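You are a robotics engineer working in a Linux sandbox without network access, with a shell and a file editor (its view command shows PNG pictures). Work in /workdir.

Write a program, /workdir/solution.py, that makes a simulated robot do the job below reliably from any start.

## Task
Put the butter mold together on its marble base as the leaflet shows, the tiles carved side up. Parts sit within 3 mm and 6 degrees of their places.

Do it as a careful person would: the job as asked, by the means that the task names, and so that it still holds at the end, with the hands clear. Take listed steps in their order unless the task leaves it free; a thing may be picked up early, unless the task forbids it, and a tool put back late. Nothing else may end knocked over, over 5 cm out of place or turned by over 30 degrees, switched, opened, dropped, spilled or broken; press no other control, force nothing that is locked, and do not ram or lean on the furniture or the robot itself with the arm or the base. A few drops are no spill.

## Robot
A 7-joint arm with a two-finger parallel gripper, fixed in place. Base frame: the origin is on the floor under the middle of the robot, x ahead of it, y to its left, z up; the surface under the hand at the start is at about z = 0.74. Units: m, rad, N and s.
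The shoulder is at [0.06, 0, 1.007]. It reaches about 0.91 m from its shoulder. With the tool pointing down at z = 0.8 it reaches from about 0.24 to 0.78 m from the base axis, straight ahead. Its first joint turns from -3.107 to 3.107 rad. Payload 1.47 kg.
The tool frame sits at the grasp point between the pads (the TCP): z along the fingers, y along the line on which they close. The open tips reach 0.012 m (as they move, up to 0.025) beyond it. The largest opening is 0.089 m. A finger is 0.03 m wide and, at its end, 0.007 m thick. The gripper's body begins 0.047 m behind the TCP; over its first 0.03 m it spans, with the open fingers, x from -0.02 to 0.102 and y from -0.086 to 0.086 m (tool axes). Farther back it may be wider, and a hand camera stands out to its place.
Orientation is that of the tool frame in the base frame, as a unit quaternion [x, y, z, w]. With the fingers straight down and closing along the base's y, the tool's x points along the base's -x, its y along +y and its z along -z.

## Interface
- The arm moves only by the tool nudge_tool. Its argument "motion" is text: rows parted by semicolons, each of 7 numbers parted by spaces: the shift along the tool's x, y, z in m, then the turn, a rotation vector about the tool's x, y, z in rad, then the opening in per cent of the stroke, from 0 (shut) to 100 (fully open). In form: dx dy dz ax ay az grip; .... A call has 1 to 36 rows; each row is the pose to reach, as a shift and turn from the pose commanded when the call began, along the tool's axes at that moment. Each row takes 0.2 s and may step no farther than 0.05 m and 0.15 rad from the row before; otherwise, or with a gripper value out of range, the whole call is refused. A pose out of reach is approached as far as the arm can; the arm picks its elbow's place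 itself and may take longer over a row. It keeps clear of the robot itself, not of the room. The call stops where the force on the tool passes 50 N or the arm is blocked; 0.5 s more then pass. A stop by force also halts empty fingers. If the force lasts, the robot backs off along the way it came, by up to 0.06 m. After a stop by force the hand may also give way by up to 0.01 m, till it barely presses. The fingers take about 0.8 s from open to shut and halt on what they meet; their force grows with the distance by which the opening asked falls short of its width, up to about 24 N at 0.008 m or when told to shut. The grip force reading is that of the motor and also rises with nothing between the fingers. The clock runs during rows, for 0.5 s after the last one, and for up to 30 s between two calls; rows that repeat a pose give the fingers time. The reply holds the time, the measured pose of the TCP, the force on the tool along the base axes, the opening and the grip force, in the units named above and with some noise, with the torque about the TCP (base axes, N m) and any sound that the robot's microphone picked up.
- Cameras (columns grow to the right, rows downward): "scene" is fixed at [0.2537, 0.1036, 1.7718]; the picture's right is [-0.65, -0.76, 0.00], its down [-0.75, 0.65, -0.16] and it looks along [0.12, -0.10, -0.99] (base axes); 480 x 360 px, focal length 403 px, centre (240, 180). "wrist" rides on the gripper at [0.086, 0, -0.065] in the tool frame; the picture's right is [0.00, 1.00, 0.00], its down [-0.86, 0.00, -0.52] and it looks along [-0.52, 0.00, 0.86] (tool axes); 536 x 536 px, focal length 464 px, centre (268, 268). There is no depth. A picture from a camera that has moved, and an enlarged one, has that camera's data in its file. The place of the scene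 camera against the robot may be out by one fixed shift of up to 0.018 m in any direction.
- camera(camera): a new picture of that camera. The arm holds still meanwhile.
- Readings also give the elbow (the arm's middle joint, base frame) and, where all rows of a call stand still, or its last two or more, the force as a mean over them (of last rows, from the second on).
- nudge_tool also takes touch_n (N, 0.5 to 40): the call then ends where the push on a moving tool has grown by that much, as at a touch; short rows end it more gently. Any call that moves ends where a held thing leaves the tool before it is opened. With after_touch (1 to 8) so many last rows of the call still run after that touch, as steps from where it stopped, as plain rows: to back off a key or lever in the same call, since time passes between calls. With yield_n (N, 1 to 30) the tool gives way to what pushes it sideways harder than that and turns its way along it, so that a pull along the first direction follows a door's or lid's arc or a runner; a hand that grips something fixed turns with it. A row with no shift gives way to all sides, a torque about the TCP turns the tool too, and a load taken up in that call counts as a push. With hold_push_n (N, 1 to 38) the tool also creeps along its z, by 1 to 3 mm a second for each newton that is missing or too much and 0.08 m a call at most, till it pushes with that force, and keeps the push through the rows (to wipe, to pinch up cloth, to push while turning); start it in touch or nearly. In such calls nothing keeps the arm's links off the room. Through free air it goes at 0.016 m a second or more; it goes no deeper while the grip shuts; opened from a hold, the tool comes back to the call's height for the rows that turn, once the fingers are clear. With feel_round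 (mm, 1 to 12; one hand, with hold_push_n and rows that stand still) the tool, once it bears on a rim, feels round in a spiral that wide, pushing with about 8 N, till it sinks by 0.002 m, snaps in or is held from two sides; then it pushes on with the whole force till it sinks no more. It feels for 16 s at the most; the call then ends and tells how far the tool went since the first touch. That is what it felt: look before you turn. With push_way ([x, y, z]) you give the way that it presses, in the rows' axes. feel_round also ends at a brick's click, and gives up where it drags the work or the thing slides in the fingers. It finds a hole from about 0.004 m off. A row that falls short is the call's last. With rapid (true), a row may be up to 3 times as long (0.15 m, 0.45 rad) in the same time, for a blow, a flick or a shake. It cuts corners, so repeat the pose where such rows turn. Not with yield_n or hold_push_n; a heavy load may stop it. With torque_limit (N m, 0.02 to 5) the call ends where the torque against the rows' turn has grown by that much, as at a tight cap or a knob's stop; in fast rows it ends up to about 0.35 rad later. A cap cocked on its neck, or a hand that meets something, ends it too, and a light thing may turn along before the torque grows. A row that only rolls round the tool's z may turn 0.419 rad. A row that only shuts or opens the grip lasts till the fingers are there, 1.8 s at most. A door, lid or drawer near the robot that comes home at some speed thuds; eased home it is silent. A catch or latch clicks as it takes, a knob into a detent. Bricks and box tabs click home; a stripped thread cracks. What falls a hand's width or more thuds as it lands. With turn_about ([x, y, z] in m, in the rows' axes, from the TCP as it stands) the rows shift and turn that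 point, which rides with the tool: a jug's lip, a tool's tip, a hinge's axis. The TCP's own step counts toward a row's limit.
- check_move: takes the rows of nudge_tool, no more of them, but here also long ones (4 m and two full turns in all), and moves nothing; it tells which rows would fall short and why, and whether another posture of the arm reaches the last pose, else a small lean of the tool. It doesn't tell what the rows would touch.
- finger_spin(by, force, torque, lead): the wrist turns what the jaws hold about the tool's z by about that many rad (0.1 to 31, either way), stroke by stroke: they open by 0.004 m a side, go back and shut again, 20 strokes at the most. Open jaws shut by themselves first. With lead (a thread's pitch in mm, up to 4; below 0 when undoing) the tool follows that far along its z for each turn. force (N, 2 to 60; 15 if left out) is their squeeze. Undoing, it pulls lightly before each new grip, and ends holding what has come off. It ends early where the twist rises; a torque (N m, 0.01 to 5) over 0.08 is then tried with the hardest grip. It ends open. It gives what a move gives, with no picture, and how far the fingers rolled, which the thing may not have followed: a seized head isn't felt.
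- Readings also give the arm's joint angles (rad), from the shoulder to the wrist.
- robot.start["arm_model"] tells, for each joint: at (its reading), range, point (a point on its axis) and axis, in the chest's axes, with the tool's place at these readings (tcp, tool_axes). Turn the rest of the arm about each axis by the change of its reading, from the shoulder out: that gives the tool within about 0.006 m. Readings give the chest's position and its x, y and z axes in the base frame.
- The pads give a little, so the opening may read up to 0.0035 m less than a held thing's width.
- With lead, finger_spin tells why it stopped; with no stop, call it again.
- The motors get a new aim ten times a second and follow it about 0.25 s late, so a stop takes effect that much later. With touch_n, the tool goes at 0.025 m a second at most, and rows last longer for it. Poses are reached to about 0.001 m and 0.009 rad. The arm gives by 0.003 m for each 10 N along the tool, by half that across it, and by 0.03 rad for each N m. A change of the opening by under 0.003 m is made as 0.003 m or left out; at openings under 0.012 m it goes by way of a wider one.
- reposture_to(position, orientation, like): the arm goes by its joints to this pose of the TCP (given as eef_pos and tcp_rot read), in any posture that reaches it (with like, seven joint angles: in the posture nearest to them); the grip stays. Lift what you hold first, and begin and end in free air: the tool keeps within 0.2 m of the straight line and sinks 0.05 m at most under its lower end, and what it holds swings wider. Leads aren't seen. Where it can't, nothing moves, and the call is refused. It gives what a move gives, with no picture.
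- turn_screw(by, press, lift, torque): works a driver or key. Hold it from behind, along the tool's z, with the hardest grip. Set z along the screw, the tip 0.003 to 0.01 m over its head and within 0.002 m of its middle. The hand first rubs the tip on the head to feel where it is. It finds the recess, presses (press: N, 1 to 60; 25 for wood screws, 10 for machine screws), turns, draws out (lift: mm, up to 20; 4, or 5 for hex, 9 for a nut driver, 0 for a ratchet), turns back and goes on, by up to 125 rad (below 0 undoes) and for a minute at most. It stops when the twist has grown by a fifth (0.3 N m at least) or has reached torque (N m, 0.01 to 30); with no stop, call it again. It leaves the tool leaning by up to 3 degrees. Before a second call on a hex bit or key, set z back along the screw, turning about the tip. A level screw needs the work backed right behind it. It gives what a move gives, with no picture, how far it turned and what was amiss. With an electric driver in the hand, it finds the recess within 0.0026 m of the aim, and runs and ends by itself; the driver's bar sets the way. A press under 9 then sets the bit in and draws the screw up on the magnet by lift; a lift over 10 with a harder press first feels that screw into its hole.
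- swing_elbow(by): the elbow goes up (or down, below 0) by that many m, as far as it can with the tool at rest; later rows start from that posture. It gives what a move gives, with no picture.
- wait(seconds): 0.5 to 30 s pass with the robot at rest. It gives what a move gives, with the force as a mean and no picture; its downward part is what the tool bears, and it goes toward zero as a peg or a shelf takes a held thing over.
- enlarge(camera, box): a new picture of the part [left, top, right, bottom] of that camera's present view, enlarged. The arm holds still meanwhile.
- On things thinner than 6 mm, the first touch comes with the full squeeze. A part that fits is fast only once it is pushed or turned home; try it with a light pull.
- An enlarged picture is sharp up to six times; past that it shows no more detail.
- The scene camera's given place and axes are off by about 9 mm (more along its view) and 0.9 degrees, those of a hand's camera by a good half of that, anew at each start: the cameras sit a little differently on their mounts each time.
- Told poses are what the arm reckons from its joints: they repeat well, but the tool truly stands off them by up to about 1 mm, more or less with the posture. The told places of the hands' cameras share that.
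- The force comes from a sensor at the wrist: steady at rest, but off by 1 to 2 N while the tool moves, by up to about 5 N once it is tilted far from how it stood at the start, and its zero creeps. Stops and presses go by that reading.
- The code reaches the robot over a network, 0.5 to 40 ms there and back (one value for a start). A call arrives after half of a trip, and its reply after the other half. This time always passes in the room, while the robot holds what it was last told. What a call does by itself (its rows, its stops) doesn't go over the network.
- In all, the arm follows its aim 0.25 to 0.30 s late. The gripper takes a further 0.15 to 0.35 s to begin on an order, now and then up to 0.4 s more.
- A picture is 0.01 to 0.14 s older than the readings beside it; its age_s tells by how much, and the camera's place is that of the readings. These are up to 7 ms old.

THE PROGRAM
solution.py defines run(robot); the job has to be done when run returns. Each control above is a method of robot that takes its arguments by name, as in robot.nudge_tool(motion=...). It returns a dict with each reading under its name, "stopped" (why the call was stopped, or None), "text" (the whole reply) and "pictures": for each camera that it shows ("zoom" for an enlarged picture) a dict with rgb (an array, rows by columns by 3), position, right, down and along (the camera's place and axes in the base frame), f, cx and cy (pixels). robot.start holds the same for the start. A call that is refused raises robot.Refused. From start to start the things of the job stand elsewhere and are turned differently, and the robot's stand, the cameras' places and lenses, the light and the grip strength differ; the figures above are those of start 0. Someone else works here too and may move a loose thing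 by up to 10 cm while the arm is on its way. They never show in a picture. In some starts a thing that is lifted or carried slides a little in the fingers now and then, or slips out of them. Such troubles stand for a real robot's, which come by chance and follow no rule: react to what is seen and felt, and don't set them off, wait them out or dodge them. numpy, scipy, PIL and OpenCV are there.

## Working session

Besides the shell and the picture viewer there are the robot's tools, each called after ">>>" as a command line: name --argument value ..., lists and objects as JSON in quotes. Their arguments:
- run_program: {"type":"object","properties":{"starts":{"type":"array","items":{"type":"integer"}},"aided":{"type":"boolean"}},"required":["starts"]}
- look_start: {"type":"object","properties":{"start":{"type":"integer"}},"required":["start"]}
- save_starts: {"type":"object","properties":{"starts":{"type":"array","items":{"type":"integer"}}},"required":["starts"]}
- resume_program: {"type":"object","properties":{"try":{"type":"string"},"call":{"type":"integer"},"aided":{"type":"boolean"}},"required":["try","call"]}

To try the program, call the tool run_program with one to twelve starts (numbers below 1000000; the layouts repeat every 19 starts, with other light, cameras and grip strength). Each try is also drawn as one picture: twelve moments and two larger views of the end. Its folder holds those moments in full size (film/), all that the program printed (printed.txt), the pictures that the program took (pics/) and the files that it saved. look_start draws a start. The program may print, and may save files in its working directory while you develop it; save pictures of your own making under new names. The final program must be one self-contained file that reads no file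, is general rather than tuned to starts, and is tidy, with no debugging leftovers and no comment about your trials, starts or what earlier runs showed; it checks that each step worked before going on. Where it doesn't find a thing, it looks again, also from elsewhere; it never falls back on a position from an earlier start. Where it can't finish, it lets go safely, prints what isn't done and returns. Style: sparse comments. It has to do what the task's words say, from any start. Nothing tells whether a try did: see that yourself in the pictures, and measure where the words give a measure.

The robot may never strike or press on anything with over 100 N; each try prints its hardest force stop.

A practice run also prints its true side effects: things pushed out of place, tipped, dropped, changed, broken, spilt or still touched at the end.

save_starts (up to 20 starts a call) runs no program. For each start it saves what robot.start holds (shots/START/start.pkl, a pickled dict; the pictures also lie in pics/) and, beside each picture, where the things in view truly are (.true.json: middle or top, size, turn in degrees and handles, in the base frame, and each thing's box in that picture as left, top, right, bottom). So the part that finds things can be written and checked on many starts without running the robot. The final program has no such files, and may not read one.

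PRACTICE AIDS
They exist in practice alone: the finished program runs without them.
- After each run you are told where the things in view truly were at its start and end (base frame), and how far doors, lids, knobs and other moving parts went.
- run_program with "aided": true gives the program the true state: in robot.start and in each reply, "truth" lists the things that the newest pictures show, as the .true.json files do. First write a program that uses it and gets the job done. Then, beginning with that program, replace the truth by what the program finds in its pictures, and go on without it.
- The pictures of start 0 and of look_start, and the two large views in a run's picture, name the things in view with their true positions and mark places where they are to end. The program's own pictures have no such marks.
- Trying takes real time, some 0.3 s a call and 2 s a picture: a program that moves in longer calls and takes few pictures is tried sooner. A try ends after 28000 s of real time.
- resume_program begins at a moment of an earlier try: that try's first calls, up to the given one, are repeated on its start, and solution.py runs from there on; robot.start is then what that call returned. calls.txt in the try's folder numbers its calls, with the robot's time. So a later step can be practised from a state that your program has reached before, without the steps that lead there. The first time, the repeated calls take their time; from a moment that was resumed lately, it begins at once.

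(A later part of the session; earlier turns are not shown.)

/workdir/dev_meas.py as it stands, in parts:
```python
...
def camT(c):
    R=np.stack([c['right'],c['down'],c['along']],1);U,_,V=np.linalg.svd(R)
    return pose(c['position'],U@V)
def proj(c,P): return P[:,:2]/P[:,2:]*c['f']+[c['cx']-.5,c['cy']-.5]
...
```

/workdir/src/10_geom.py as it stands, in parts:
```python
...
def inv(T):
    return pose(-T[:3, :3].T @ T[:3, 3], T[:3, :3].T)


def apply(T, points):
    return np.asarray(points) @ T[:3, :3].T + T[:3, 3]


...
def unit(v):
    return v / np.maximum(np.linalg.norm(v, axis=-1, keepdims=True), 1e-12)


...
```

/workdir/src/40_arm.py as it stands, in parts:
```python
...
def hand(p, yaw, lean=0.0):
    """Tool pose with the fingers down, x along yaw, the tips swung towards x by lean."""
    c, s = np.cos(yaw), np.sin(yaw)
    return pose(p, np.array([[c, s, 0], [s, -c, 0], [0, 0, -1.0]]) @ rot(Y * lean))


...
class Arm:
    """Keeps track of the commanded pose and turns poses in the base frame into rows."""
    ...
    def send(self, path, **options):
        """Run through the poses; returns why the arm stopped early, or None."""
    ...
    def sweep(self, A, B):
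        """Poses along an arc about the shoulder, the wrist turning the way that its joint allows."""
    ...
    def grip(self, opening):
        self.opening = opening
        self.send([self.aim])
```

>>> run_program --starts '[0,1,2,4,7,9,10,12,15,17]'

```text
start 0: the program ran to its end; ended at 24 s after 19 calls; force stops 0; side effects: none; picture: runs/010_start0/film.png
truly, at the start (base frame, m): marble mold base middle [0.471, 0.005, 0.758], turned -94.0 degrees; carved tile middle [0.552, -0.173, 0.748], turned 75.0 degrees; carved tile middle [0.481, 0.208, 0.748], turned 116.0 degrees; carved tile middle [0.63, -0.015, 0.748], turned 13.0 degrees; grooved side middle [0.368, 0.326, 0.764], turned -80.0 degrees; grooved side middle [0.304, 0.261, 0.764], turned 84.0 degrees; end board middle [0.448, -0.19, 0.769], turned -112.0 degrees; end board middle [0.434, -0.227, 0.769], turned -112.0 degrees; thin divider middle [0.419, -0.264, 0.769], turned -112.0 degrees; thin divider middle [0.404, -0.301, 0.769], turned -112.0 degrees; pinned clamp middle [0.359, -0.06, 0.755], turned -175.0 degrees; pinned clamp middle [0.631, -0.238, 0.755], turned -146.0 degrees; triple presser middle [0.305, 0.037, 0.769], turned 95.0 degrees; thyme box middle [0.449, 0.505, 0.749], turned 175.0 degrees; leaflet middle [0.776, 0.037, 0.873], turned -92.0 degrees; red mailer right inner wall middle [0.405, 0.604, 0.741], turned to 0.0 degrees (shut 90.0, open 0.0)
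truly, at the end (base frame, m): marble mold base middle [0.471, 0.005, 0.758], turned -94.0 degrees; carved tile middle [0.552, -0.173, 0.748], turned 75.0 degrees; carved tile middle [0.481, 0.208, 0.748], turned 116.0 degrees; carved tile middle [0.63, -0.015, 0.748], turned 13.0 degrees; grooved side middle [0.368, 0.326, 0.764], turned -80.0 degrees; grooved side middle [0.304, 0.261, 0.764], turned 84.0 degrees; end board middle [0.448, -0.19, 0.769], turned -112.0 degrees; end board middle [0.434, -0.227, 0.769], turned -112.0 degrees; thin divider middle [0.419, -0.264, 0.769], turned -112.0 degrees; thin divider middle [0.404, -0.301, 0.769], turned -112.0 degrees; pinned clamp middle [0.359, -0.06, 0.755], turned -175.0 degrees; pinned clamp middle [0.631, -0.238, 0.755], turned -146.0 degrees; triple presser middle [0.305, 0.037, 0.769], turned 95.0 degrees; thyme box middle [0.449, 0.505, 0.749], turned 175.0 degrees; red mailer right inner wall middle [0.405, 0.604, 0.741], turned to 0.0 degrees (shut 90.0, open 0.0); red mailer right wall top middle [0.405, 0.637, 0.741], turned to 0.0 degrees (shut 90.0, open 0.0)
truly, parts that move: red mailer right inner wall turns from 90 (shut) to 0 (open) degrees: 0 at the start, 0 to 0 on the way, 0 at the end; red mailer right wall top turns from 90 (shut) to 0 (open) degrees: 0 at the start, 0 to 0 on the way, 0 at the end
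mid -0.8004657040209813 [ 0.37846901 -0.00444954  0.74      ]
[0.798, -0.14, 0.026, 2.114, -0.005, 0.62, 0.005] [ 0.82 -0.14  0.    2.12  0.    0.61 -0.  ]

start 1: the program ran to its end; ended at 21 s after 19 calls; force stops 0; side effects: none; picture: runs/010_start1/film.png
truly, at the start (base frame, m): marble mold base middle [0.327, 0.444, 0.758], turned -55.0 degrees; carved tile middle [0.186, 0.396, 0.748], turned -129.0 degrees; carved tile middle [0.169, 0.634, 0.748], turned 51.0 degrees; carved tile middle [0.261, 0.681, 0.748], turned 175.0 degrees; grooved side middle [0.446, 0.536, 0.764], turned -54.0 degrees; grooved side middle [0.046, 0.674, 0.764], turned 63.0 degrees; end board middle [0.49, 0.346, 0.769], turned -41.0 degrees; end board middle [0.52, 0.32, 0.769], turned -41.0 degrees; thin divider middle [0.551, 0.293, 0.769], turned -41.0 degrees; thin divider middle [0.581, 0.267, 0.769], turned -41.0 degrees; pinned clamp middle [0.69, 0.339, 0.755], turned 40.0 degrees; pinned clamp middle [0.265, 0.313, 0.755], turned -170.0 degrees; triple presser middle [0.553, 0.087, 0.769], turned -101.0 degrees; slotted holder middle [0.566, 0.28, 0.748], turned -41.0 degrees
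truly, at the end (base frame, m): marble mold base middle [0.327, 0.444, 0.758], turned -55.0 degrees; carved tile middle [0.186, 0.396, 0.748], turned -129.0 degrees; carved tile middle [0.169, 0.634, 0.748], turned 51.0 degrees; carved tile middle [0.261, 0.681, 0.748], turned 175.0 degrees; grooved side middle [0.446, 0.536, 0.764], turned -54.0 degrees; grooved side middle [0.046, 0.674, 0.764], turned 63.0 degrees; end board middle [0.49, 0.346, 0.769], turned -41.0 degrees; end board middle [0.52, 0.32, 0.769], turned -41.0 degrees; thin divider middle [0.551, 0.293, 0.769], turned -41.0 degrees; thin divider middle [0.581, 0.267, 0.769], turned -41.0 degrees; pinned clamp middle [0.69, 0.339, 0.755], turned 40.0 degrees; pinned clamp middle [0.265, 0.313, 0.755], turned -170.0 degrees; triple presser middle [0.553, 0.087, 0.769], turned -101.0 degrees; slotted holder middle [0.566, 0.28, 0.748], turned -41.0 degrees
truly, parts that move: red mailer right inner wall turns from 90 (shut) to 0 (open) degrees: 0 at the start, 0 to 0 on the way, 0 at the end
mid 55.71024413244248 [0.36607863 0.44886686 0.74      ]
[0.318, -0.143, -0.176, 2.117, -0.044, 0.618, 0.03] [ 0.13 -0.14  0.    2.12  0.    0.62 -0.  ]

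start 2: the program ran to its end; ended at 22 s after 19 calls; force stops 0; side effects: none; picture: runs/010_start2/film.png
truly, at the start (base frame, m): marble mold base middle [0.354, 0.524, 0.758], turned -139.0 degrees; carved tile middle [0.56, 0.407, 0.748], turned -129.0 degrees; carved tile middle [0.128, 0.467, 0.748], turned -35.0 degrees; carved tile middle [0.202, 0.56, 0.748], turned 161.0 degrees; grooved side middle [0.249, 0.342, 0.764], turned 117.0 degrees; grooved side middle [0.159, 0.732, 0.764], turned -87.0 degrees; end board middle [0.493, 0.32, 0.769], turned -38.0 degrees; end board middle [0.525, 0.296, 0.769], turned -38.0 degrees; thin divider middle [0.556, 0.271, 0.769], turned -38.0 degrees; thin divider middle [0.588, 0.247, 0.769], turned -38.0 degrees; pinned clamp middle [0.709, 0.301, 0.755], turned 74.0 degrees; pinned clamp middle [0.638, 0.132, 0.755], turned 69.0 degrees; triple presser middle [0.518, 0.116, 0.769], turned -18.0 degrees; slotted holder middle [0.572, 0.259, 0.748], turned -38.0 degrees
truly, at the end (base frame, m): marble mold base middle [0.354, 0.524, 0.758], turned -139.0 degrees; carved tile middle [0.56, 0.407, 0.748], turned -129.0 degrees; carved tile middle [0.128, 0.467, 0.748], turned -35.0 degrees; carved tile middle [0.202, 0.56, 0.748], turned 161.0 degrees; grooved side middle [0.249, 0.342, 0.764], turned 117.0 degrees; grooved side middle [0.159, 0.732, 0.764], turned -87.0 degrees; end board middle [0.493, 0.32, 0.769], turned -38.0 degrees; end board middle [0.525, 0.296, 0.769], turned -38.0 degrees; thin divider middle [0.556, 0.271, 0.769], turned -38.0 degrees; thin divider middle [0.588, 0.247, 0.769], turned -38.0 degrees; pinned clamp middle [0.709, 0.301, 0.755], turned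 74.0 degrees; pinned clamp middle [0.638, 0.132, 0.755], turned 69.0 degrees; triple presser middle [0.518, 0.116, 0.769], turned -18.0 degrees; slotted holder middle [0.572, 0.259, 0.748], turned -38.0 degrees
truly, parts that move: red mailer right inner wall turns from 90 (shut) to 0 (open) degrees: 0 at the start, 0 to 0 on the way, 0 at the end
mid 54.30622834736239 [0.39332536 0.46397775 0.74      ]
[0.124, -0.141, -0.016, 2.117, 0.012, 0.616, -0.014] [ 0.11 -0.14  0.    2.12  0.    0.62 -0.  ]

start 4: the program ran to its end; ended at 22 s after 19 calls; force stops 0; side effects: none; picture: runs/010_start4/film.png
truly, at the start (base frame, m): marble mold base middle [0.373, -0.017, 0.758], turned -85.0 degrees; carved tile middle [0.235, 0.102, 0.748], turned -53.0 degrees; carved tile middle [0.267, 0.005, 0.748], turned -91.0 degrees; carved tile middle [0.538, 0.099, 0.748], turned 107.0 degrees; grooved side middle [0.548, 0.335, 0.764], turned 37.0 degrees; grooved side middle [0.33, 0.24, 0.764], turned -175.0 degrees; end board middle [0.45, -0.18, 0.769], turned -90.0 degrees; end board middle [0.45, -0.22, 0.769], turned -90.0 degrees; thin divider middle [0.45, -0.26, 0.769], turned -90.0 degrees; thin divider middle [0.45, -0.3, 0.769], turned -90.0 degrees; pinned clamp middle [0.548, -0.082, 0.755], turned 9.0 degrees; pinned clamp middle [0.549, -0.392, 0.755], turned -162.0 degrees; triple presser middle [0.323, -0.289, 0.769], turned 139.0 degrees; slotted holder middle [0.45, -0.28, 0.748], turned -90.0 degrees
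truly, at the end (base frame, m): marble mold base middle [0.373, -0.017, 0.758], turned -85.0 degrees; carved tile middle [0.235, 0.102, 0.748], turned -53.0 degrees; carved tile middle [0.267, 0.005, 0.748], turned -91.0 degrees; carved tile middle [0.538, 0.099, 0.748], turned 107.0 degrees; grooved side middle [0.548, 0.335, 0.764], turned 37.0 degrees; grooved side middle [0.33, 0.24, 0.764], turned -175.0 degrees; end board middle [0.45, -0.18, 0.769], turned -90.0 degrees; end board middle [0.45, -0.22, 0.769], turned -90.0 degrees; thin divider middle [0.45, -0.26, 0.769], turned -90.0 degrees; thin divider middle [0.45, -0.3, 0.769], turned -90.0 degrees; pinned clamp middle [0.548, -0.082, 0.755], turned 9.0 degrees; pinned clamp middle [0.549, -0.392, 0.755], turned -162.0 degrees; triple presser middle [0.323, -0.289, 0.769], turned 139.0 degrees; slotted holder middle [0.45, -0.28, 0.748], turned -90.0 degrees
truly, parts that move: red mailer right inner wall turns from 90 (shut) to 0 (open) degrees: 0 at the start, 0 to 0 on the way, 0 at the end
mid -7.676368005801647 [ 0.45458802 -0.05318468  0.74      ]
[-0.068, -0.22, -0.85, 2.11, -0.291, 0.641, 0.206] [-0.97 -0.14  0.    2.12  0.    0.62 -0.  ]

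start 7: the program ran to its end; ended at 20 s after 19 calls; force stops 0; side effects: none; picture: runs/010_start7/film.png
truly, at the start (base frame, m): marble mold base middle [0.488, 0.079, 0.758], turned 149.0 degrees; carved tile middle [0.48, 0.233, 0.748], turned 100.0 degrees; carved tile middle [0.573, 0.341, 0.748], turned 67.0 degrees; carved tile middle [0.644, 0.339, 0.748], turned -18.0 degrees; grooved side middle [0.365, 0.387, 0.764], turned -77.0 degrees; grooved side middle [0.292, 0.095, 0.764], turned -99.0 degrees; end board middle [0.593, -0.162, 0.769], turned -101.0 degrees; end board middle [0.585, -0.202, 0.769], turned -101.0 degrees; thin divider middle [0.577, -0.241, 0.769], turned -101.0 degrees; thin divider middle [0.569, -0.28, 0.769], turned -101.0 degrees; pinned clamp middle [0.33, -0.132, 0.755], turned 94.0 degrees; pinned clamp middle [0.38, -0.28, 0.755], turned 149.0 degrees; triple presser middle [0.458, -0.265, 0.769], turned 104.0 degrees; slotted holder middle [0.573, -0.26, 0.748], turned -101.0 degrees
truly, at the end (base frame, m): marble mold base middle [0.488, 0.079, 0.758], turned 149.0 degrees; carved tile middle [0.48, 0.233, 0.748], turned 100.0 degrees; carved tile middle [0.573, 0.341, 0.748], turned 67.0 degrees; carved tile middle [0.644, 0.339, 0.748], turned -18.0 degrees; grooved side middle [0.365, 0.387, 0.764], turned -77.0 degrees; grooved side middle [0.292, 0.095, 0.764], turned -99.0 degrees; end board middle [0.593, -0.162, 0.769], turned -101.0 degrees; end board middle [0.585, -0.202, 0.769], turned -101.0 degrees; thin divider middle [0.577, -0.241, 0.769], turned -101.0 degrees; thin divider middle [0.569, -0.28, 0.769], turned -101.0 degrees; pinned clamp middle [0.33, -0.132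, 0.755], turned 94.0 degrees; pinned clamp middle [0.38, -0.28, 0.755], turned 149.0 degrees; triple presser middle [0.458, -0.265, 0.769], turned 104.0 degrees; slotted holder middle [0.573, -0.26, 0.748], turned -101.0 degrees
truly, parts that move: red mailer right inner wall turns from 90 (shut) to 0 (open) degrees: 0 at the start, 0 to 0 on the way, 0 at the end; red mailer right wall top turns from 90 (shut) to 0 (open) degrees: 0 at the start, 0 to 0 on the way, 0 at the end
mid 7.945788557075526 [0.52558321 0.06498429 0.74      ]
[-0.08, -0.169, -0.59, 2.114, -0.173, 0.623, 0.124] [-0.7  -0.14  0.    2.12  0.    0.62 -0.  ]

start 9: the program ran to its end; ended at 20 s after 19 calls; force stops 0; side effects: none; picture: runs/010_start9/film.png
truly, at the start (base frame, m): marble mold base middle [0.478, 0.03, 0.758], turned -80.0 degrees; carved tile middle [0.228, 0.197, 0.748], turned 142.0 degrees; carved tile middle [0.541, 0.251, 0.748], turned 144.0 degrees; carved tile middle [0.327, 0.101, 0.748], turned -175.0 degrees; grooved side middle [0.375, 0.338, 0.764], turned 114.0 degrees; grooved side middle [0.284, 0.257, 0.764], turned 92.0 degrees; end board middle [0.488, -0.151, 0.769], turned -95.0 degrees; end board middle [0.485, -0.191, 0.769], turned -95.0 degrees; thin divider middle [0.481, -0.231, 0.769], turned -95.0 degrees; thin divider middle [0.477, -0.27, 0.769], turned -95.0 degrees; pinned clamp middle [0.55, -0.307, 0.755], turned -177.0 degrees; pinned clamp middle [0.268, -0.06, 0.755], turned -110.0 degrees; triple presser middle [0.362, -0.255, 0.769], turned 78.0 degrees; leaflet middle [0.726, 0.123, 0.873], turned -83.0 degrees; slotted holder middle [0.479, -0.25, 0.748], turned -95.0 degrees
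truly, at the end (base frame, m): marble mold base middle [0.478, 0.03, 0.758], turned -80.0 degrees; carved tile middle [0.228, 0.197, 0.748], turned 142.0 degrees; carved tile middle [0.541, 0.251, 0.748], turned 144.0 degrees; carved tile middle [0.327, 0.101, 0.748], turned -175.0 degrees; grooved side middle [0.375, 0.338, 0.764], turned 114.0 degrees; grooved side middle [0.284, 0.257, 0.764], turned 92.0 degrees; end board middle [0.488, -0.151, 0.769], turned -95.0 degrees; end board middle [0.485, -0.191, 0.769], turned -95.0 degrees; thin divider middle [0.481, -0.231, 0.769], turned -95.0 degrees; thin divider middle [0.477, -0.27, 0.769], turned -95.0 degrees; pinned clamp middle [0.268, -0.06, 0.755], turned -110.0 degrees; triple presser middle [0.362, -0.255, 0.769], turned 78.0 degrees; thyme box middle [0.399, 0.505, 0.749], turned 175.0 degrees; red mailer right inner wall middle [0.355, 0.604, 0.741], turned to 0.0 degrees (shut 90.0, open 0.0); red mailer right wall top middle [0.355, 0.637, 0.741], turned to 0.0 degrees (shut 90.0, open 0.0); leaflet middle [0.726, 0.123, 0.873], turned -83.0 degrees
truly, parts that move: red mailer right inner wall turns from 90 (shut) to 0 (open) degrees: 0 at the start, 0 to 0 on the way, 0 at the end; red mailer right wall top turns from 90 (shut) to 0 (open) degrees: 0 at the start, 0 to 0 on the way, 0 at the end
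mid -4.756925978825323 [ 0.43702768 -0.03137447  0.74      ]
[1.157, -0.152, -0.384, 2.112, -0.101, 0.625, 0.072] [ 0.75 -0.14  0.    2.12 -0.    0.62 -0.  ]

start 10: the program ran to its end; ended at 20 s after 19 calls; force stops 0; side effects: none; picture: runs/010_start10/film.png
truly, at the start (base frame, m): marble mold base middle [0.425, -0.045, 0.758], turned -93.0 degrees; carved tile middle [0.675, 0.092, 0.748], turned 131.0 degrees; carved tile middle [0.243, 0.15, 0.748], turned 50.0 degrees; carved tile middle [0.469, -0.221, 0.748], turned 25.0 degrees; grooved side middle [0.496, 0.205, 0.764], turned -113.0 degrees; grooved side middle [0.286, -0.187, 0.764], turned 96.0 degrees; end board middle [0.493, -0.321, 0.769], turned -112.0 degrees; end board middle [0.478, -0.358, 0.769], turned -112.0 degrees; thin divider middle [0.463, -0.395, 0.769], turned -112.0 degrees; thin divider middle [0.448, -0.432, 0.769], turned -112.0 degrees; pinned clamp middle [0.405, -0.22, 0.755], turned 2.0 degrees; pinned clamp middle [0.526, -0.429, 0.755], turned 81.0 degrees; triple presser middle [0.288, -0.438, 0.769], turned 51.0 degrees; slotted holder middle [0.456, -0.414, 0.748], turned -112.0 degrees
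truly, at the end (base frame, m): marble mold base middle [0.425, -0.045, 0.758], turned -93.0 degrees; carved tile middle [0.675, 0.092, 0.748], turned 131.0 degrees; carved tile middle [0.243, 0.15, 0.748], turned 50.0 degrees; carved tile middle [0.469, -0.221, 0.748], turned 25.0 degrees; grooved side middle [0.496, 0.205, 0.764], turned -113.0 degrees; grooved side middle [0.286, -0.187, 0.764], turned 96.0 degrees; end board middle [0.493, -0.321, 0.769], turned -112.0 degrees; end board middle [0.478, -0.358, 0.769], turned -112.0 degrees; thin divider middle [0.463, -0.395, 0.769], turned -112.0 degrees; thin divider middle [0.448, -0.432, 0.769], turned -112.0 degrees; pinned clamp middle [0.405, -0.22, 0.755], turned 2.0 degrees; pinned clamp middle [0.526, -0.429, 0.755], turned 81.0 degrees; triple presser middle [0.288, -0.438, 0.769], turned 51.0 degrees; slotted holder middle [0.456, -0.414, 0.748], turned -112.0 degrees
truly, parts that move: red mailer right inner wall turns from 90 (shut) to 0 (open) degrees: 0 at the start, 0 to 0 on the way, 0 at the end; red mailer right lid wing turns from 90 (shut) to 0 (open) degrees: 0 at the start, 0 to 0 on the way, 0 at the end
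mid -16.441527907115237 [ 0.4420909  -0.11275646  0.74      ]
[-0.087, -0.262, -0.969, 2.105, -0.367, 0.656, 0.258] [-1.12 -0.14  0.    2.12 -0.    0.62  0.  ]

start 12: the program ran to its end; ended at 18 s after 19 calls; force stops 1, the hardest at 65 N; side effects: none; picture: runs/010_start12/film.png
truly, at the start (base frame, m): marble mold base middle [0.407, 0.451, 0.758], turned -117.0 degrees; carved tile middle [0.248, 0.502, 0.748], turned 130.0 degrees; carved tile middle [0.344, 0.654, 0.748], turned 169.0 degrees; carved tile middle [0.294, 0.775, 0.748], turned -51.0 degrees; grooved side middle [0.269, 0.318, 0.764], turned 122.0 degrees; grooved side middle [0.107, 0.543, 0.764], turned 167.0 degrees; end board middle [0.557, 0.338, 0.769], turned -53.0 degrees; end board middle [0.581, 0.306, 0.769], turned -53.0 degrees; thin divider middle [0.605, 0.274, 0.769], turned -53.0 degrees; thin divider middle [0.629, 0.242, 0.769], turned -53.0 degrees; pinned clamp middle [0.608, 0.415, 0.755], turned -9.0 degrees; pinned clamp middle [0.614, 0.172, 0.758], turned 140.0 degrees; triple presser middle [0.448, 0.185, 0.769], turned 21.0 degrees; leaflet middle [0.611, 0.626, 0.873], turned -45.0 degrees; slotted holder middle [0.617, 0.258, 0.748], turned -53.0 degrees
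truly, at the end (base frame, m): marble mold base middle [0.407, 0.451, 0.758], turned -117.0 degrees; carved tile middle [0.248, 0.502, 0.748], turned 130.0 degrees; carved tile middle [0.344, 0.654, 0.748], turned 169.0 degrees; carved tile middle [0.294, 0.775, 0.748], turned -51.0 degrees; grooved side middle [0.269, 0.318, 0.764], turned 122.0 degrees; grooved side middle [0.107, 0.543, 0.764], turned 167.0 degrees; end board middle [0.557, 0.338, 0.769], turned -53.0 degrees; end board middle [0.581, 0.306, 0.769], turned -53.0 degrees; triple presser middle [0.448, 0.185, 0.769], turned 21.0 degrees; thyme box middle [-0.004, 0.781, 0.749], turned -140.0 degrees; red mailer right inner wall middle [-0.105, 0.82, 0.741], turned to 0.0 degrees (shut 90.0, open 0.0)
truly, parts that move: red mailer right inner wall turns from 90 (shut) to 0 (open) degrees: 0 at the start, 0 to 0 on the way, 0 at the end
mid 47.54224783772417 [0.46506767 0.44270872 0.74      ]
stopped in row 7: the force on the tool passed its limit at 65 N (the readings are from after the stop); the commanded pose is now the measured one [-35.3  -0.6 -20.4  -6.9 -26.1   2.5] [-0.087, -0.265, 0.077, 2.227, 0.021, 0.656, -0.007]
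None [ 0.8 -0.5 -2.6  7.1  1.9  0.2] [0.572, -0.182, 0.641, 2.11, 0.208, 0.634, -0.147]
None [ 1.3 -0.4 -3.1 -1.9  0.8  3.6] [0.796, -0.215, 0.82, 2.103, 0.274, 0.648, -0.187]
[0.796, -0.215, 0.82, 2.103, 0.274, 0.648, -0.187] [ 1.67 -0.14  0.    2.12  0.    0.62  0.  ]

start 15: the program ran to its end; ended at 21 s after 19 calls; force stops 0; side effects: none; picture: runs/010_start15/film.png
truly, at the start (base frame, m): marble mold base middle [0.322, 0.4, 0.758], turned -49.0 degrees; carved tile middle [0.212, 0.603, 0.748], turned 11.0 degrees; carved tile middle [0.21, 0.304, 0.748], turned -161.0 degrees; carved tile middle [0.275, 0.795, 0.748], turned -9.0 degrees; grooved side middle [0.067, 0.468, 0.764], turned -27.0 degrees; grooved side middle [0.342, 0.579, 0.764], turned -52.0 degrees; end board middle [0.512, 0.292, 0.769], turned -32.0 degrees; end board middle [0.546, 0.271, 0.769], turned -32.0 degrees; thin divider middle [0.58, 0.25, 0.769], turned -32.0 degrees; thin divider middle [0.613, 0.228, 0.769], turned -32.0 degrees; pinned clamp middle [0.507, 0.063, 0.755], turned -127.0 degrees; pinned clamp middle [0.498, 0.191, 0.755], turned -160.0 degrees; triple presser middle [0.417, 0.15, 0.769], turned -23.0 degrees; leaflet middle [0.537, 0.605, 0.873], turned -41.0 degrees; slotted holder middle [0.597, 0.239, 0.748], turned -32.0 degrees
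truly, at the end (base frame, m): marble mold base middle [0.322, 0.4, 0.758], turned -49.0 degrees; carved tile middle [0.212, 0.603, 0.748], turned 11.0 degrees; carved tile middle [0.21, 0.304, 0.748], turned -161.0 degrees; carved tile middle [0.275, 0.795, 0.748], turned -9.0 degrees; grooved side middle [0.067, 0.468, 0.764], turned -27.0 degrees; grooved side middle [0.342, 0.579, 0.764], turned -52.0 degrees; end board middle [0.512, 0.292, 0.769], turned -32.0 degrees; end board middle [0.546, 0.271, 0.769], turned -32.0 degrees; thin divider middle [0.58, 0.25, 0.769], turned -32.0 degrees; thin divider middle [0.613, 0.228, 0.769], turned -32.0 degrees; pinned clamp middle [0.507, 0.063, 0.755], turned -127.0 degrees; pinned clamp middle [0.498, 0.191, 0.755], turned -160.0 degrees; triple presser middle [0.417, 0.15, 0.769], turned -23.0 degrees; slotted holder middle [0.597, 0.239, 0.748], turned -32.0 degrees
truly, parts that move: red mailer right inner wall turns from 90 (shut) to 0 (open) degrees: 0 at the start, 0 to 0 on the way, 0 at the end; red mailer right wall top turns from 90 (shut) to 0 (open) degrees: 0 at the start, 0 to 0 on the way, 0 at the end
mid 50.63404723313147 [0.43721457 0.45978531 0.74      ]
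None [ -1.2 -12.3   0.1   1.1  -1.  -20.2] [0.145, -0.143, -0.072, 2.121, -0.04, 0.614, 0.031]
[0.145, -0.143, -0.072, 2.121, -0.04, 0.614, 0.031] [ 0.05 -0.14  0.    2.12  0.    0.62 -0.  ]

start 17: the program ran to its end; ended at 19 s after 19 calls; force stops 1, the hardest at 50 N; side effects: none; picture: runs/010_start17/film.png
truly, at the start (base frame, m): marble mold base middle [0.333, 0.489, 0.758], turned -48.0 degrees; carved tile middle [0.274, 0.764, 0.748], turned 169.0 degrees; carved tile middle [0.267, 0.403, 0.748], turned 120.0 degrees; carved tile middle [0.371, 0.641, 0.748], turned 140.0 degrees; grooved side middle [0.134, 0.751, 0.764], turned -34.0 degrees; grooved side middle [0.101, 0.519, 0.764], turned 108.0 degrees; end board middle [0.475, 0.318, 0.769], turned -40.0 degrees; end board middle [0.506, 0.292, 0.769], turned -40.0 degrees; thin divider middle [0.536, 0.267, 0.769], turned -40.0 degrees; thin divider middle [0.567, 0.241, 0.769], turned -40.0 degrees; pinned clamp middle [0.453, 0.581, 0.755], turned -128.0 degrees; pinned clamp middle [0.554, 0.455, 0.755], turned 35.0 degrees; triple presser middle [0.375, 0.223, 0.769], turned 76.0 degrees; thyme box middle [-0.039, 0.816, 0.749], turned -140.0 degrees
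truly, at the end (base frame, m): marble mold base middle [0.333, 0.489, 0.758], turned -48.0 degrees; carved tile middle [0.274, 0.764, 0.748], turned 169.0 degrees; carved tile middle [0.267, 0.403, 0.748], turned 120.0 degrees; carved tile middle [0.371, 0.641, 0.748], turned 140.0 degrees; grooved side middle [0.134, 0.751, 0.764], turned -34.0 degrees; grooved side middle [0.101, 0.519, 0.764], turned 108.0 degrees; end board middle [0.475, 0.318, 0.769], turned -40.0 degrees; end board middle [0.506, 0.292, 0.769], turned -40.0 degrees; thin divider middle [0.536, 0.267, 0.769], turned -40.0 degrees; thin divider middle [0.567, 0.241, 0.769], turned -40.0 degrees; pinned clamp middle [0.453, 0.581, 0.755], turned -128.0 degrees; pinned clamp middle [0.554, 0.455, 0.755], turned 35.0 degrees; triple presser middle [0.375, 0.223, 0.769], turned 76.0 degrees; thyme box middle [-0.039, 0.816, 0.749], turned -140.0 degrees
mid 57.230003298402806 [0.33257394 0.42343877 0.74      ]
stopped in row 7: the force on the tool passed its limit at 50 N (the readings are from after the stop); the commanded pose is now the measured one [-27.6   2.9 -16.7  -4.6 -20.1   8.4] [0.468, -0.251, -0.29, 2.204, -0.129, 0.651, 0.096]
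None [-2.3 -2.4 -1.7 -5.4 -0.2 -6.2] [0.862, -0.152, 0.136, 2.126, 0.026, 0.618, -0.019]
None [-2.8 -3.5 -2.4  2.4  0.3 -6.7] [1.054, -0.164, 0.354, 2.128, 0.099, 0.62, -0.07]
None [-2.3 -5.1 -2.7 -2.  -2.6 -1.5] [1.325, -0.175, 0.499, 2.122, 0.134, 0.627, -0.087]
[1.325, -0.175, 0.499, 2.122, 0.134, 0.627, -0.087] [ 1.84 -0.14  0.    2.12  0.    0.62 -0.  ]
```

```bash
cd /workdir; cut -c1-110 runs/010_start12/calls.txt | head -20; python3 - <<'E'
import pickle,numpy as np
for s in (12,17,15):
    L=pickle.load(open(f'/workdir/runs/010_start{s}/log.pkl','rb'))
    for l in L: print(s,l[2]['eef_pos'],l[2]['joint angles'],l[2]['elbow'],l[2]['force'])
E
```

```text
1 0.9 s nudge_tool
2 4.3 s nudge_tool
3 4.3 s camera
4 5.8 s nudge_tool
5 5.8 s camera
6 7.5 s nudge_tool
7 7.5 s camera
8 9.1 s nudge_tool
9 9.1 s camera
10 11.1 s nudge_tool
11 11.1 s camera
12 12.8 s nudge_tool
13 12.8 s camera
14 14.6 s nudge_tool
15 14.6 s camera
16 16.5 s nudge_tool
17 16.5 s camera
18 18.3 s nudge_tool
19 18.3 s camera
12 [0.0201, 0.2978, 1.0693] [1.025, -1.147, 0.405, 2.627, 0.581, 1.222, -0.511] [-0.0859, -0.2, 1.172] [-0.5, 0.5, -0.2]
12 [0.1897, 0.2701, 1.0699] [0.672, -1.075, 0.281, 2.642, 0.401, 1.133, -0.358] [-0.1321, -0.134, 1.191] [-0.4, 0.3, -0.3]
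12 [0.3181, 0.1521, 1.0701] [0.281, -1.044, 0.162, 2.656, 0.229, 1.077, -0.197] [-0.1609, -0.0551, 1.199] [0.0, 0.2, 0.1]
12 [0.359, -0.0138, 1.0702] [-0.089, -1.025, 0.026, 2.658, 0.044, 1.059, -0.038] [-0.1621, 0.0211, 1.2038] [-0.4, -0.2, -0.2]
12 [0.5692, -0.0035, 1.0689] [-0.087, -0.265, 0.077, 2.227, 0.021, 0.656, -0.007] [0.0341, 0.0059, 1.3028] [-0.9, 1.2, 0.6]
12 [0.564, 0.2189, 1.0696] [0.131, -0.145, 0.265, 2.114, 0.072, 0.625, -0.049] [0.0661, 0.0148, 1.3038] [0.4, -0.4, -0.5]
12 [0.4306, 0.4048, 1.0706] [0.349, -0.161, 0.457, 2.115, 0.134, 0.625, -0.091] [0.0522, 0.022, 1.3039] [0.2, 0.2, -0.4]
12 [0.2334, 0.5212, 1.0726] [0.572, -0.182, 0.641, 2.11, 0.208, 0.634, -0.147] [0.033, 0.02, 1.3028] [0.1, 0.2, 0.0]
12 [0.0065, 0.5469, 1.0733] [0.796, -0.215, 0.82, 2.103, 0.274, 0.648, -0.187] [0.013, 0.0069, 1.301] [0.1, 0.3, -0.5]
17 [-0.0291, 0.2868, 1.0698] [1.494, -1.059, 0.243, 2.649, 0.339, 1.105, -0.295] [0.03, -0.2289, 1.1949] [-1.1, -0.9, -0.3]
17 [0.1425, 0.2885, 1.07] [1.129, -1.028, 0.103, 2.656, 0.152, 1.066, -0.138] [-0.0399, -0.1999, 1.2031] [-0.3, -1.1, 0.6]
17 [0.2891, 0.1935, 1.0697] [0.73, -1.021, -0.021, 2.656, -0.024, 1.058, 0.019] [-0.105, -0.1488, 1.2051] [-0.2, -0.3, 0.7]
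17 [0.3576, 0.0374, 1.0704] [0.358, -1.033, -0.154, 2.651, -0.204, 1.079, 0.18] [-0.148, -0.0861, 1.202] [0.6, -0.1, 1.1]
17 [0.5715, 0.0802, 1.0698] [0.468, -0.251, -0.29, 2.204, -0.129, 0.651, 0.096] [0.0451, -0.024, 1.3033] [0.5, -0.1, 1.5]
17 [0.5187, 0.3007, 1.0708] [0.672, -0.145, -0.089, 2.115, -0.017, 0.625, 0.007] [0.0699, 0.0019, 1.3039] [0.6, -0.9, 0.9]
17 [0.3541, 0.4614, 1.0703] [0.862, -0.152, 0.136, 2.126, 0.026, 0.618, -0.019] [0.059, 0.0098, 1.3051] [-0.3, -0.6, 0.8]
17 [0.1398, 0.5405, 1.0706] [1.054, -0.164, 0.354, 2.128, 0.099, 0.62, -0.07] [0.0452, 0.0098, 1.3042] [-0.9, -0.7, 0.4]
17 [-0.0885, 0.5261, 1.0711] [1.325, -0.175, 0.499, 2.122, 0.134, 0.627, -0.087] [0.0339, 0.0011, 1.3041] [-1.1, -1.0, -0.1]
15 [0.3601, 0.0029, 1.0698] [-0.068, -1.025, 0.051, 2.662, 0.07, 1.054, -0.063] [-0.1629, 0.0181, 1.2039] [0.6, -1.2, 0.9]
15 [0.3091, 0.1665, 1.0702] [0.312, -1.045, 0.18, 2.655, 0.248, 1.082, -0.211] [-0.1589, -0.0611, 1.1992] [0.0, -1.5, 1.1]
15 [0.174, 0.2772, 1.0704] [0.698, -1.087, 0.302, 2.642, 0.424, 1.14, -0.37] [-0.131, -0.1401, 1.1878] [-0.6, -1.3, 0.7]
15 [0.0043, 0.294, 1.0704] [1.058, -1.154, 0.41, 2.621, 0.595, 1.241, -0.534] [-0.08, -0.2061, 1.1701] [-1.2, -0.9, 0.9]
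15 [-0.0223, 0.544, 1.0705] [1.023, -0.18, 0.661, 2.11, 0.211, 0.63, -0.154] [0.0268, 0.007, 1.303] [-1.7, -1.1, 1.0]
15 [0.2054, 0.5305, 1.0701] [0.798, -0.159, 0.482, 2.115, 0.14, 0.62, -0.098] [0.0419, 0.0171, 1.3039] [-0.6, -1.7, 1.6]
15 [0.4091, 0.4251, 1.0702] [0.578, -0.147, 0.29, 2.115, 0.093, 0.618, -0.072] [0.0579, 0.0158, 1.304] [-0.6, -2.0, 1.4]
15 [0.5512, 0.2471, 1.0705] [0.36, -0.143, 0.101, 2.117, 0.028, 0.616, -0.017] [0.0671, 0.0089, 1.304] [0.1, -1.5, 1.1]
15 [0.6079, 0.0375, 1.0693] [0.145, -0.143, -0.072, 2.121, -0.04, 0.614, 0.031] [0.0709, -0.002, 1.3041] [-3.5, 15.0, 0.4]
```

View /workdir/runs/010_start12/film.png

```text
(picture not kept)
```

```bash
cd /workdir; cat > /tmp/o.py <<'E'
exec(open('/workdir/dev_meas.py').read())
import warnings; warnings.simplefilter('ignore')
out=[]
for s in (0,4,10,1,12,15):
    L=pickle.load(open(f'/workdir/runs/010_start{s}/log.pkl','rb'))
    xs=np.arange(-0.1,0.96,0.002); ys=np.arange(-0.6,0.46,0.002)+(0.45 if s in(1,12,15) else 0)
    G=np.stack([*np.meshgrid(xs[::-1],ys[::-1],indexing='ij'),np.full((len(xs),len(ys)),0.74)],-1)
    st=[]
    for _,c,r in L:
        uv=proj(c,apply(inv(camT(c)),G.reshape(-1,3))).reshape(*G.shape[:2],2).astype(np.float32)
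        im=cv2.remap(c['rgb'],uv[...,0],uv[...,1],cv2.INTER_LINEAR).astype(float)
        bad=(uv<0).any(2)|(uv>535).any(2)|((uv[...,1]>340)&((uv[...,0]<130)|(uv[...,0]>410)))
        im[bad]=np.nan; st.append(im)
    out.append(np.nan_to_num(np.nanmedian(st,0)).astype(np.uint8))
Image.fromarray(np.vstack([np.hstack(out[:3]),np.hstack(out[3:])])).save('/workdir/v/a.png')
E
python3 /tmp/o.py
```

```text
(no output)
```

View /workdir/v/a.png

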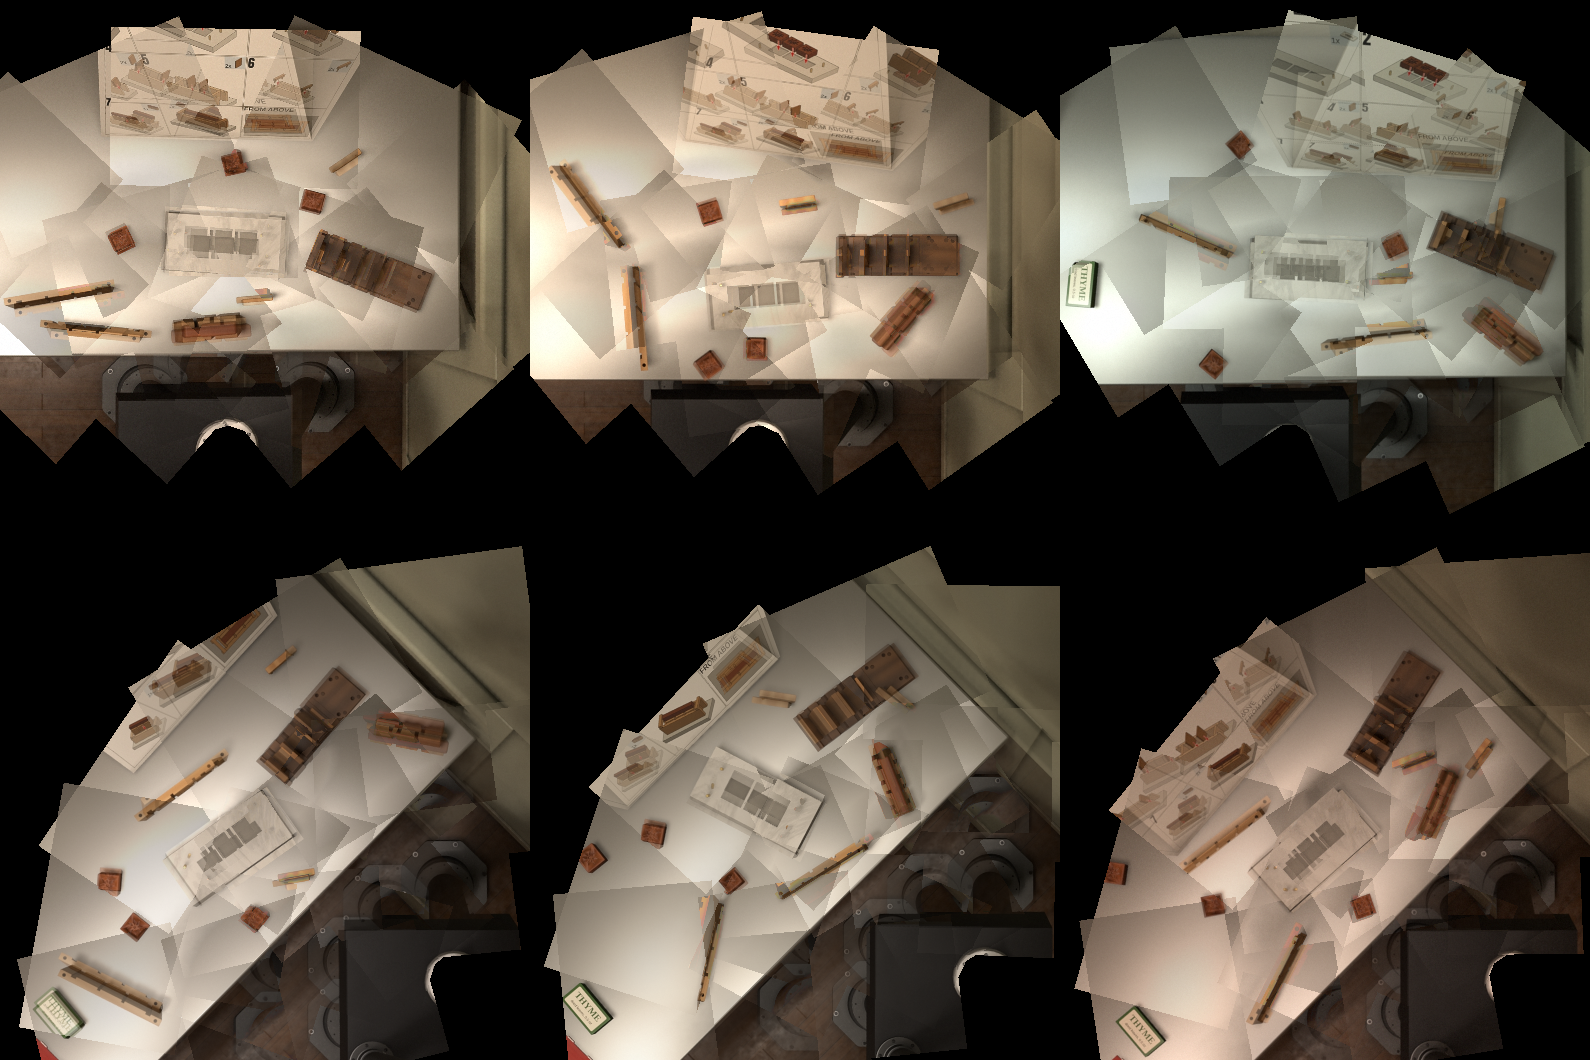

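```bash
cd /workdir; cat src/10_geom.py src/40_arm.py > solution.py; cat >> solution.py <<'E'
import pickle
def run(robot):
    a=Arm(robot); log=[]
    sc=robot.start['pictures']['scene']
    P=np.array([0.17,0.46,1.05])
    for yaw,ops in((0.,(0.0889,0.055,0.02)),(np.pi/2,(0.02,))):
        T=hand(P,yaw); a.send(a.sweep(a.aim,T))
        for o in ops:
            a.grip(o)
            d=P+[0,0,0.085]-sc['position']; u=np.array([d@sc['right'],d@sc['down']])/(d@sc['along'])*sc['f']+[240,180]
            u[1]=max(u[1],90)
            p=robot.enlarge(camera='scene',box=[int(u[0]-120),int(u[1]-90),int(u[0]+120),int(u[1]+90)])['pictures']['zoom']
            log.append((p,T,o))
    pickle.dump(log,open('log.pkl','wb'))
E
cat > /tmp/l.py <<'E'
exec(open('/workdir/dev_meas.py').read())
import time,json
def cloud(cs):
    sift=cv2.SIFT_create(900); F=[]
    for c in cs:
        k,d=sift.detectAndCompute(cv2.cvtColor(c['rgb'],cv2.COLOR_RGB2GRAY),None)
        T=camT(c); uv=np.array([x.pt for x in k]); rays=unit(np.c_[(uv-[c['cx']-.5,c['cy']-.5])/c['f'],np.ones(len(uv))])@T[:3,:3].T
        F.append((T[:3,3],rays,d))
    out=[]
    for i in range(len(F)):
        for j in range(i):
            (o1,r1,d1),(o2,r2,d2)=F[i],F[j]
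            m=[(a.queryIdx,a.trainIdx) for a,b in cv2.BFMatcher().knnMatch(d1,d2,k=2) if a.distance<.8*b.distance]
            if not m: continue
            a,b=r1[[x[0] for x in m]],r2[[x[1] for x in m]]
            n=np.cross(a,b); nn=(n*n).sum(1)+1e-12; w=o2-o1
            s=(np.cross(w,b)*n).sum(1)/nn; t=(np.cross(w,a)*n).sum(1)/nn
            p,q=o1+a*s[:,None],o2+b*t[:,None]
            ok=(np.linalg.norm(p-q,axis=1)<.006)&(s>.05)&(t>.05)&(nn>.02)
            out.append((p+q)[ok]/2)
    return np.vstack(out)
for s in (0,4,9,10,12,15):
    L=pickle.load(open(f'/workdir/runs/010_start{s}/log.pkl','rb'))
    t=time.time(); P=cloud([l[1] for l in L]); P=P[(P[:,2]>.77)&(P[:,2]<1.05)]
    best=0
    for k in range(300):
        a,b,c=P[np.random.choice(len(P),3,False)]; n=unit(np.cross(b-a,c-a)); inl=abs((P-a)@n)<.004
        if inl.sum()>np.sum(best): best=inl
    Q=P[best]; m=Q.mean(0); n=np.linalg.svd(Q-m)[2][2]; n*=np.sign(n[2]); h=unit(n*[1,1,0]); w=np.cross(Z,h)
    foot=m+h*(m[2]-.74)*n[2]/np.hypot(*n[:2])
    print(s,len(P),len(Q),'lean',np.degrees(np.arcsin(n[2])).round(1),'yaw',np.degrees(np.arctan2(h[1],h[0])).round(1),'foot dist',(-foot@h).round(3),'lat',(Q@w).min().round(3),(Q@w).max().round(3),'z',Q[:,2].max().round(3),time.time()-t)
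    th=json.load(open(f'/workdir/shots/{s}/pics/000_scene.true.json'))['things']
    print('   ',[(x['name'],x['yaw'],round(-np.array(x['centre'])@h,3),round(np.array(x['centre'])@w,3)) for x in th if x['name']=='leaflet' or ((np.array(x['centre'])-foot)@h<.09 and abs((np.array(x['centre'])-m)@w)<.3)])
E
python3 /tmp/l.py
```

```text
0 21 21 lean 57.4 yaw -175.0 foot dist 0.247 lat -0.273 0.368 z 0.98 0.4089207649230957
    [('marble mold base', -94.0, np.float64(0.47), np.float64(0.036)), ('carved tile', 75.0, np.float64(0.535), np.float64(0.221)), ('carved tile', 116.0, np.float64(0.497), np.float64(-0.165)), ('carved tile', 13.0, np.float64(0.626), np.float64(0.07)), ('end board', -112.0, np.float64(0.43), np.float64(0.229)), ('end board', -112.0, np.float64(0.412), np.float64(0.264)), ('thin divider', -112.0, np.float64(0.394), np.float64(0.3)), ('thin divider', -112.0, np.float64(0.376), np.float64(0.335)), ('pinned clamp', -175.0, np.float64(0.352), np.float64(0.091)), ('pinned clamp', -146.0, np.float64(0.608), np.float64(0.292)), ('triple presser', 95.0, np.float64(0.307), np.float64(-0.01)), ('leaflet', -92.0, np.float64(0.776), np.float64(0.031))]
4 34 34 lean 78.3 yaw -54.8 foot dist -0.836 lat 0.09 0.676 z 0.975 0.4330894947052002
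    [('marble mold base', -85.0, np.float64(-0.229), np.float64(0.295)), ('carved tile', -53.0, np.float64(-0.052), np.float64(0.251)), ('carved tile', -91.0, np.float64(-0.15), np.float64(0.221)), ('carved tile', 107.0, np.float64(-0.229), np.float64(0.497)), ('grooved side', 37.0, np.float64(-0.042), np.float64(0.641)), ('grooved side', -175.0, np.float64(0.006), np.float64(0.408)), ('end board', -90.0, np.float64(-0.406), np.float64(0.264)), ('end board', -90.0, np.float64(-0.439), np.float64(0.241)), ('thin divider', -90.0, np.float64(-0.472), np.float64(0.218)), ('thin divider', -90.0, np.float64(-0.504), np.float64(0.195)), ('pinned clamp', 9.0, np.float64(-0.383), np.float64(0.401)), ('pinned clamp', -162.0, np.float64(-0.637), np.float64(0.223)), ('triple presser', 139.0, np.float64(-0.422), np.float64(0.098)), ('slotted holder', -90.0, np.float64(-0.488), np.float64(0.207))]
9 31 31 lean 88.7 yaw 131.8 foot dist -4.272 lat -0.59 -0.095 z 0.997 0.4434974193572998
    [('marble mold base', -80.0, np.float64(0.296), np.float64(-0.376)), ('carved tile', 142.0, np.float64(0.005), np.float64(-0.301)), ('carved tile', 144.0, np.float64(0.174), np.float64(-0.57)), ('carved tile', -175.0, np.float64(0.143), np.float64(-0.311)), ('grooved side', 114.0, np.float64(-0.002), np.float64(-0.505)), ('grooved side', 92.0, np.float64(-0.002), np.float64(-0.383)), ('end board', -95.0, np.float64(0.438), np.float64(-0.263)), ('end board', -95.0, np.float64(0.466), np.float64(-0.234)), ('thin divider', -95.0, np.float64(0.493), np.float64(-0.204)), ('thin divider', -95.0, np.float64(0.519), np.float64(-0.175)), ('pinned clamp', -177.0, np.float64(0.596), np.float64(-0.205)), ('pinned clamp', -110.0, np.float64(0.223), np.float64(-0.16)), ('triple presser', 78.0, np.float64(0.431), np.float64(-0.1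)), ('leaflet', -83.0, np.float64(0.393), np.float64(-0.623)), ('slotted holder', -95.0, np.float64(0.506), np.float64(-0.19))]
10 43 24 lean 89.8 yaw 56.1 foot dist -9.931 lat -0.438 -0.116 z 0.776 0.3712489604949951
    [('marble mold base', -93.0, np.float64(-0.199), np.float64(-0.378)), ('carved tile', 131.0, np.float64(-0.452), np.float64(-0.509)), ('carved tile', 50.0, np.float64(-0.26), np.float64(-0.118)), ('carved tile', 25.0, np.float64(-0.078), np.float64(-0.513)), ('grooved side', -113.0, np.float64(-0.447), np.float64(-0.298)), ('grooved side', 96.0, np.float64(-0.004), np.float64(-0.342)), ('end board', -112.0, np.float64(-0.008), np.float64(-0.588)), ('end board', -112.0, np.float64(0.031), np.float64(-0.596)), ('thin divider', -112.0, np.float64(0.07), np.float64(-0.605)), ('thin divider', -112.0, np.float64(0.109), np.float64(-0.613)), ('pinned clamp', 2.0, np.float64(-0.043), np.float64(-0.459)), ('triple presser', 51.0, np.float64(0.203), np.float64(-0.483)), ('slotted holder', -112.0, np.float64(0.09), np.float64(-0.609))]
12 27 27 lean 89.2 yaw 116.0 foot dist -4.146 lat -0.817 -0.271 z 0.926 0.37871265411376953
    [('marble mold base', -117.0, np.float64(-0.227), np.float64(-0.563)), ('carved tile', 130.0, np.float64(-0.343), np.float64(-0.443)), ('carved tile', 169.0, np.float64(-0.438), np.float64(-0.596)), ('carved tile', -51.0, np.float64(-0.568), np.float64(-0.604)), ('grooved side', 122.0, np.float64(-0.168), np.float64(-0.381)), ('grooved side', 167.0, np.float64(-0.441), np.float64(-0.334)), ('end board', -53.0, np.float64(-0.06), np.float64(-0.649)), ('end board', -53.0, np.float64(-0.021), np.float64(-0.656)), ('thin divider', -53.0, np.float64(0.018), np.float64(-0.664)), ('thin divider', -53.0, np.float64(0.058), np.float64(-0.671)), ('pinned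 clamp', -9.0, np.float64(-0.107), np.float64(-0.728)), ('pinned clamp', 140.0, np.float64(0.114), np.float64(-0.627)), ('triple presser', 21.0, np.float64(0.03), np.float64(-0.484)), ('leaflet', -45.0, np.float64(-0.295), np.float64(-0.823)), ('slotted holder', -53.0, np.float64(0.038), np.float64(-0.668))]
15 21 21 lean 87.4 yaw 93.6 foot dist -1.894 lat -0.634 -0.071 z 0.992 0.40068554878234863
    [('marble mold base', -49.0, np.float64(-0.379), np.float64(-0.346)), ('carved tile', 11.0, np.float64(-0.589), np.float64(-0.249)), ('carved tile', -161.0, np.float64(-0.29), np.float64(-0.228)), ('carved tile', -9.0, np.float64(-0.776), np.float64(-0.324)), ('grooved side', -27.0, np.float64(-0.463), np.float64(-0.096)), ('grooved side', -52.0, np.float64(-0.557), np.float64(-0.377)), ('end board', -32.0, np.float64(-0.26), np.float64(-0.529)), ('end board', -32.0, np.float64(-0.237), np.float64(-0.562)), ('thin divider', -32.0, np.float64(-0.214), np.float64(-0.594)), ('pinned clamp', -127.0, np.float64(-0.031), np.float64(-0.51)), ('pinned clamp', -160.0, np.float64(-0.16), np.float64(-0.509)), ('triple presser', -23.0, np.float64(-0.124), np.float64(-0.425)), ('leaflet', -41.0, np.float64(-0.571), np.float64(-0.573)), ('slotted holder', -32.0, np.float64(-0.202), np.float64(-0.611))]
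```

>>> run_program --starts '[15]'

```text
start 15: the program ran to its end; ended at 12 s after 10 calls; force stops 0; side effects: none; picture: runs/011_start15/film.png
truly, at the start (base frame, m): marble mold base middle [0.322, 0.4, 0.758], turned -49.0 degrees; carved tile middle [0.212, 0.603, 0.748], turned 11.0 degrees; carved tile middle [0.21, 0.304, 0.748], turned -161.0 degrees; carved tile middle [0.275, 0.795, 0.748], turned -9.0 degrees; grooved side middle [0.067, 0.468, 0.764], turned -27.0 degrees; grooved side middle [0.342, 0.579, 0.764], turned -52.0 degrees; end board middle [0.512, 0.292, 0.769], turned -32.0 degrees; end board middle [0.546, 0.271, 0.769], turned -32.0 degrees; thin divider middle [0.58, 0.25, 0.769], turned -32.0 degrees; thin divider middle [0.613, 0.228, 0.769], turned -32.0 degrees; pinned clamp middle [0.507, 0.063, 0.755], turned -127.0 degrees; pinned clamp middle [0.498, 0.191, 0.755], turned -160.0 degrees; triple presser middle [0.417, 0.15, 0.769], turned -23.0 degrees; leaflet middle [0.537, 0.605, 0.873], turned -41.0 degrees; slotted holder middle [0.597, 0.239, 0.748], turned -32.0 degrees
truly, at the end (base frame, m): marble mold base middle [0.322, 0.4, 0.758], turned -49.0 degrees; carved tile middle [0.212, 0.603, 0.748], turned 11.0 degrees; carved tile middle [0.21, 0.304, 0.748], turned -161.0 degrees; carved tile middle [0.275, 0.795, 0.748], turned -9.0 degrees; grooved side middle [0.067, 0.468, 0.764], turned -27.0 degrees; grooved side middle [0.342, 0.579, 0.764], turned -52.0 degrees; end board middle [0.512, 0.292, 0.769], turned -32.0 degrees; end board middle [0.546, 0.271, 0.769], turned -32.0 degrees; thin divider middle [0.58, 0.25, 0.769], turned -32.0 degrees; thin divider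 middle [0.613, 0.228, 0.769], turned -32.0 degrees; pinned clamp middle [0.507, 0.063, 0.755], turned -127.0 degrees; pinned clamp middle [0.498, 0.191, 0.755], turned -160.0 degrees; triple presser middle [0.417, 0.15, 0.769], turned -23.0 degrees; leaflet middle [0.537, 0.605, 0.873], turned -41.0 degrees
```

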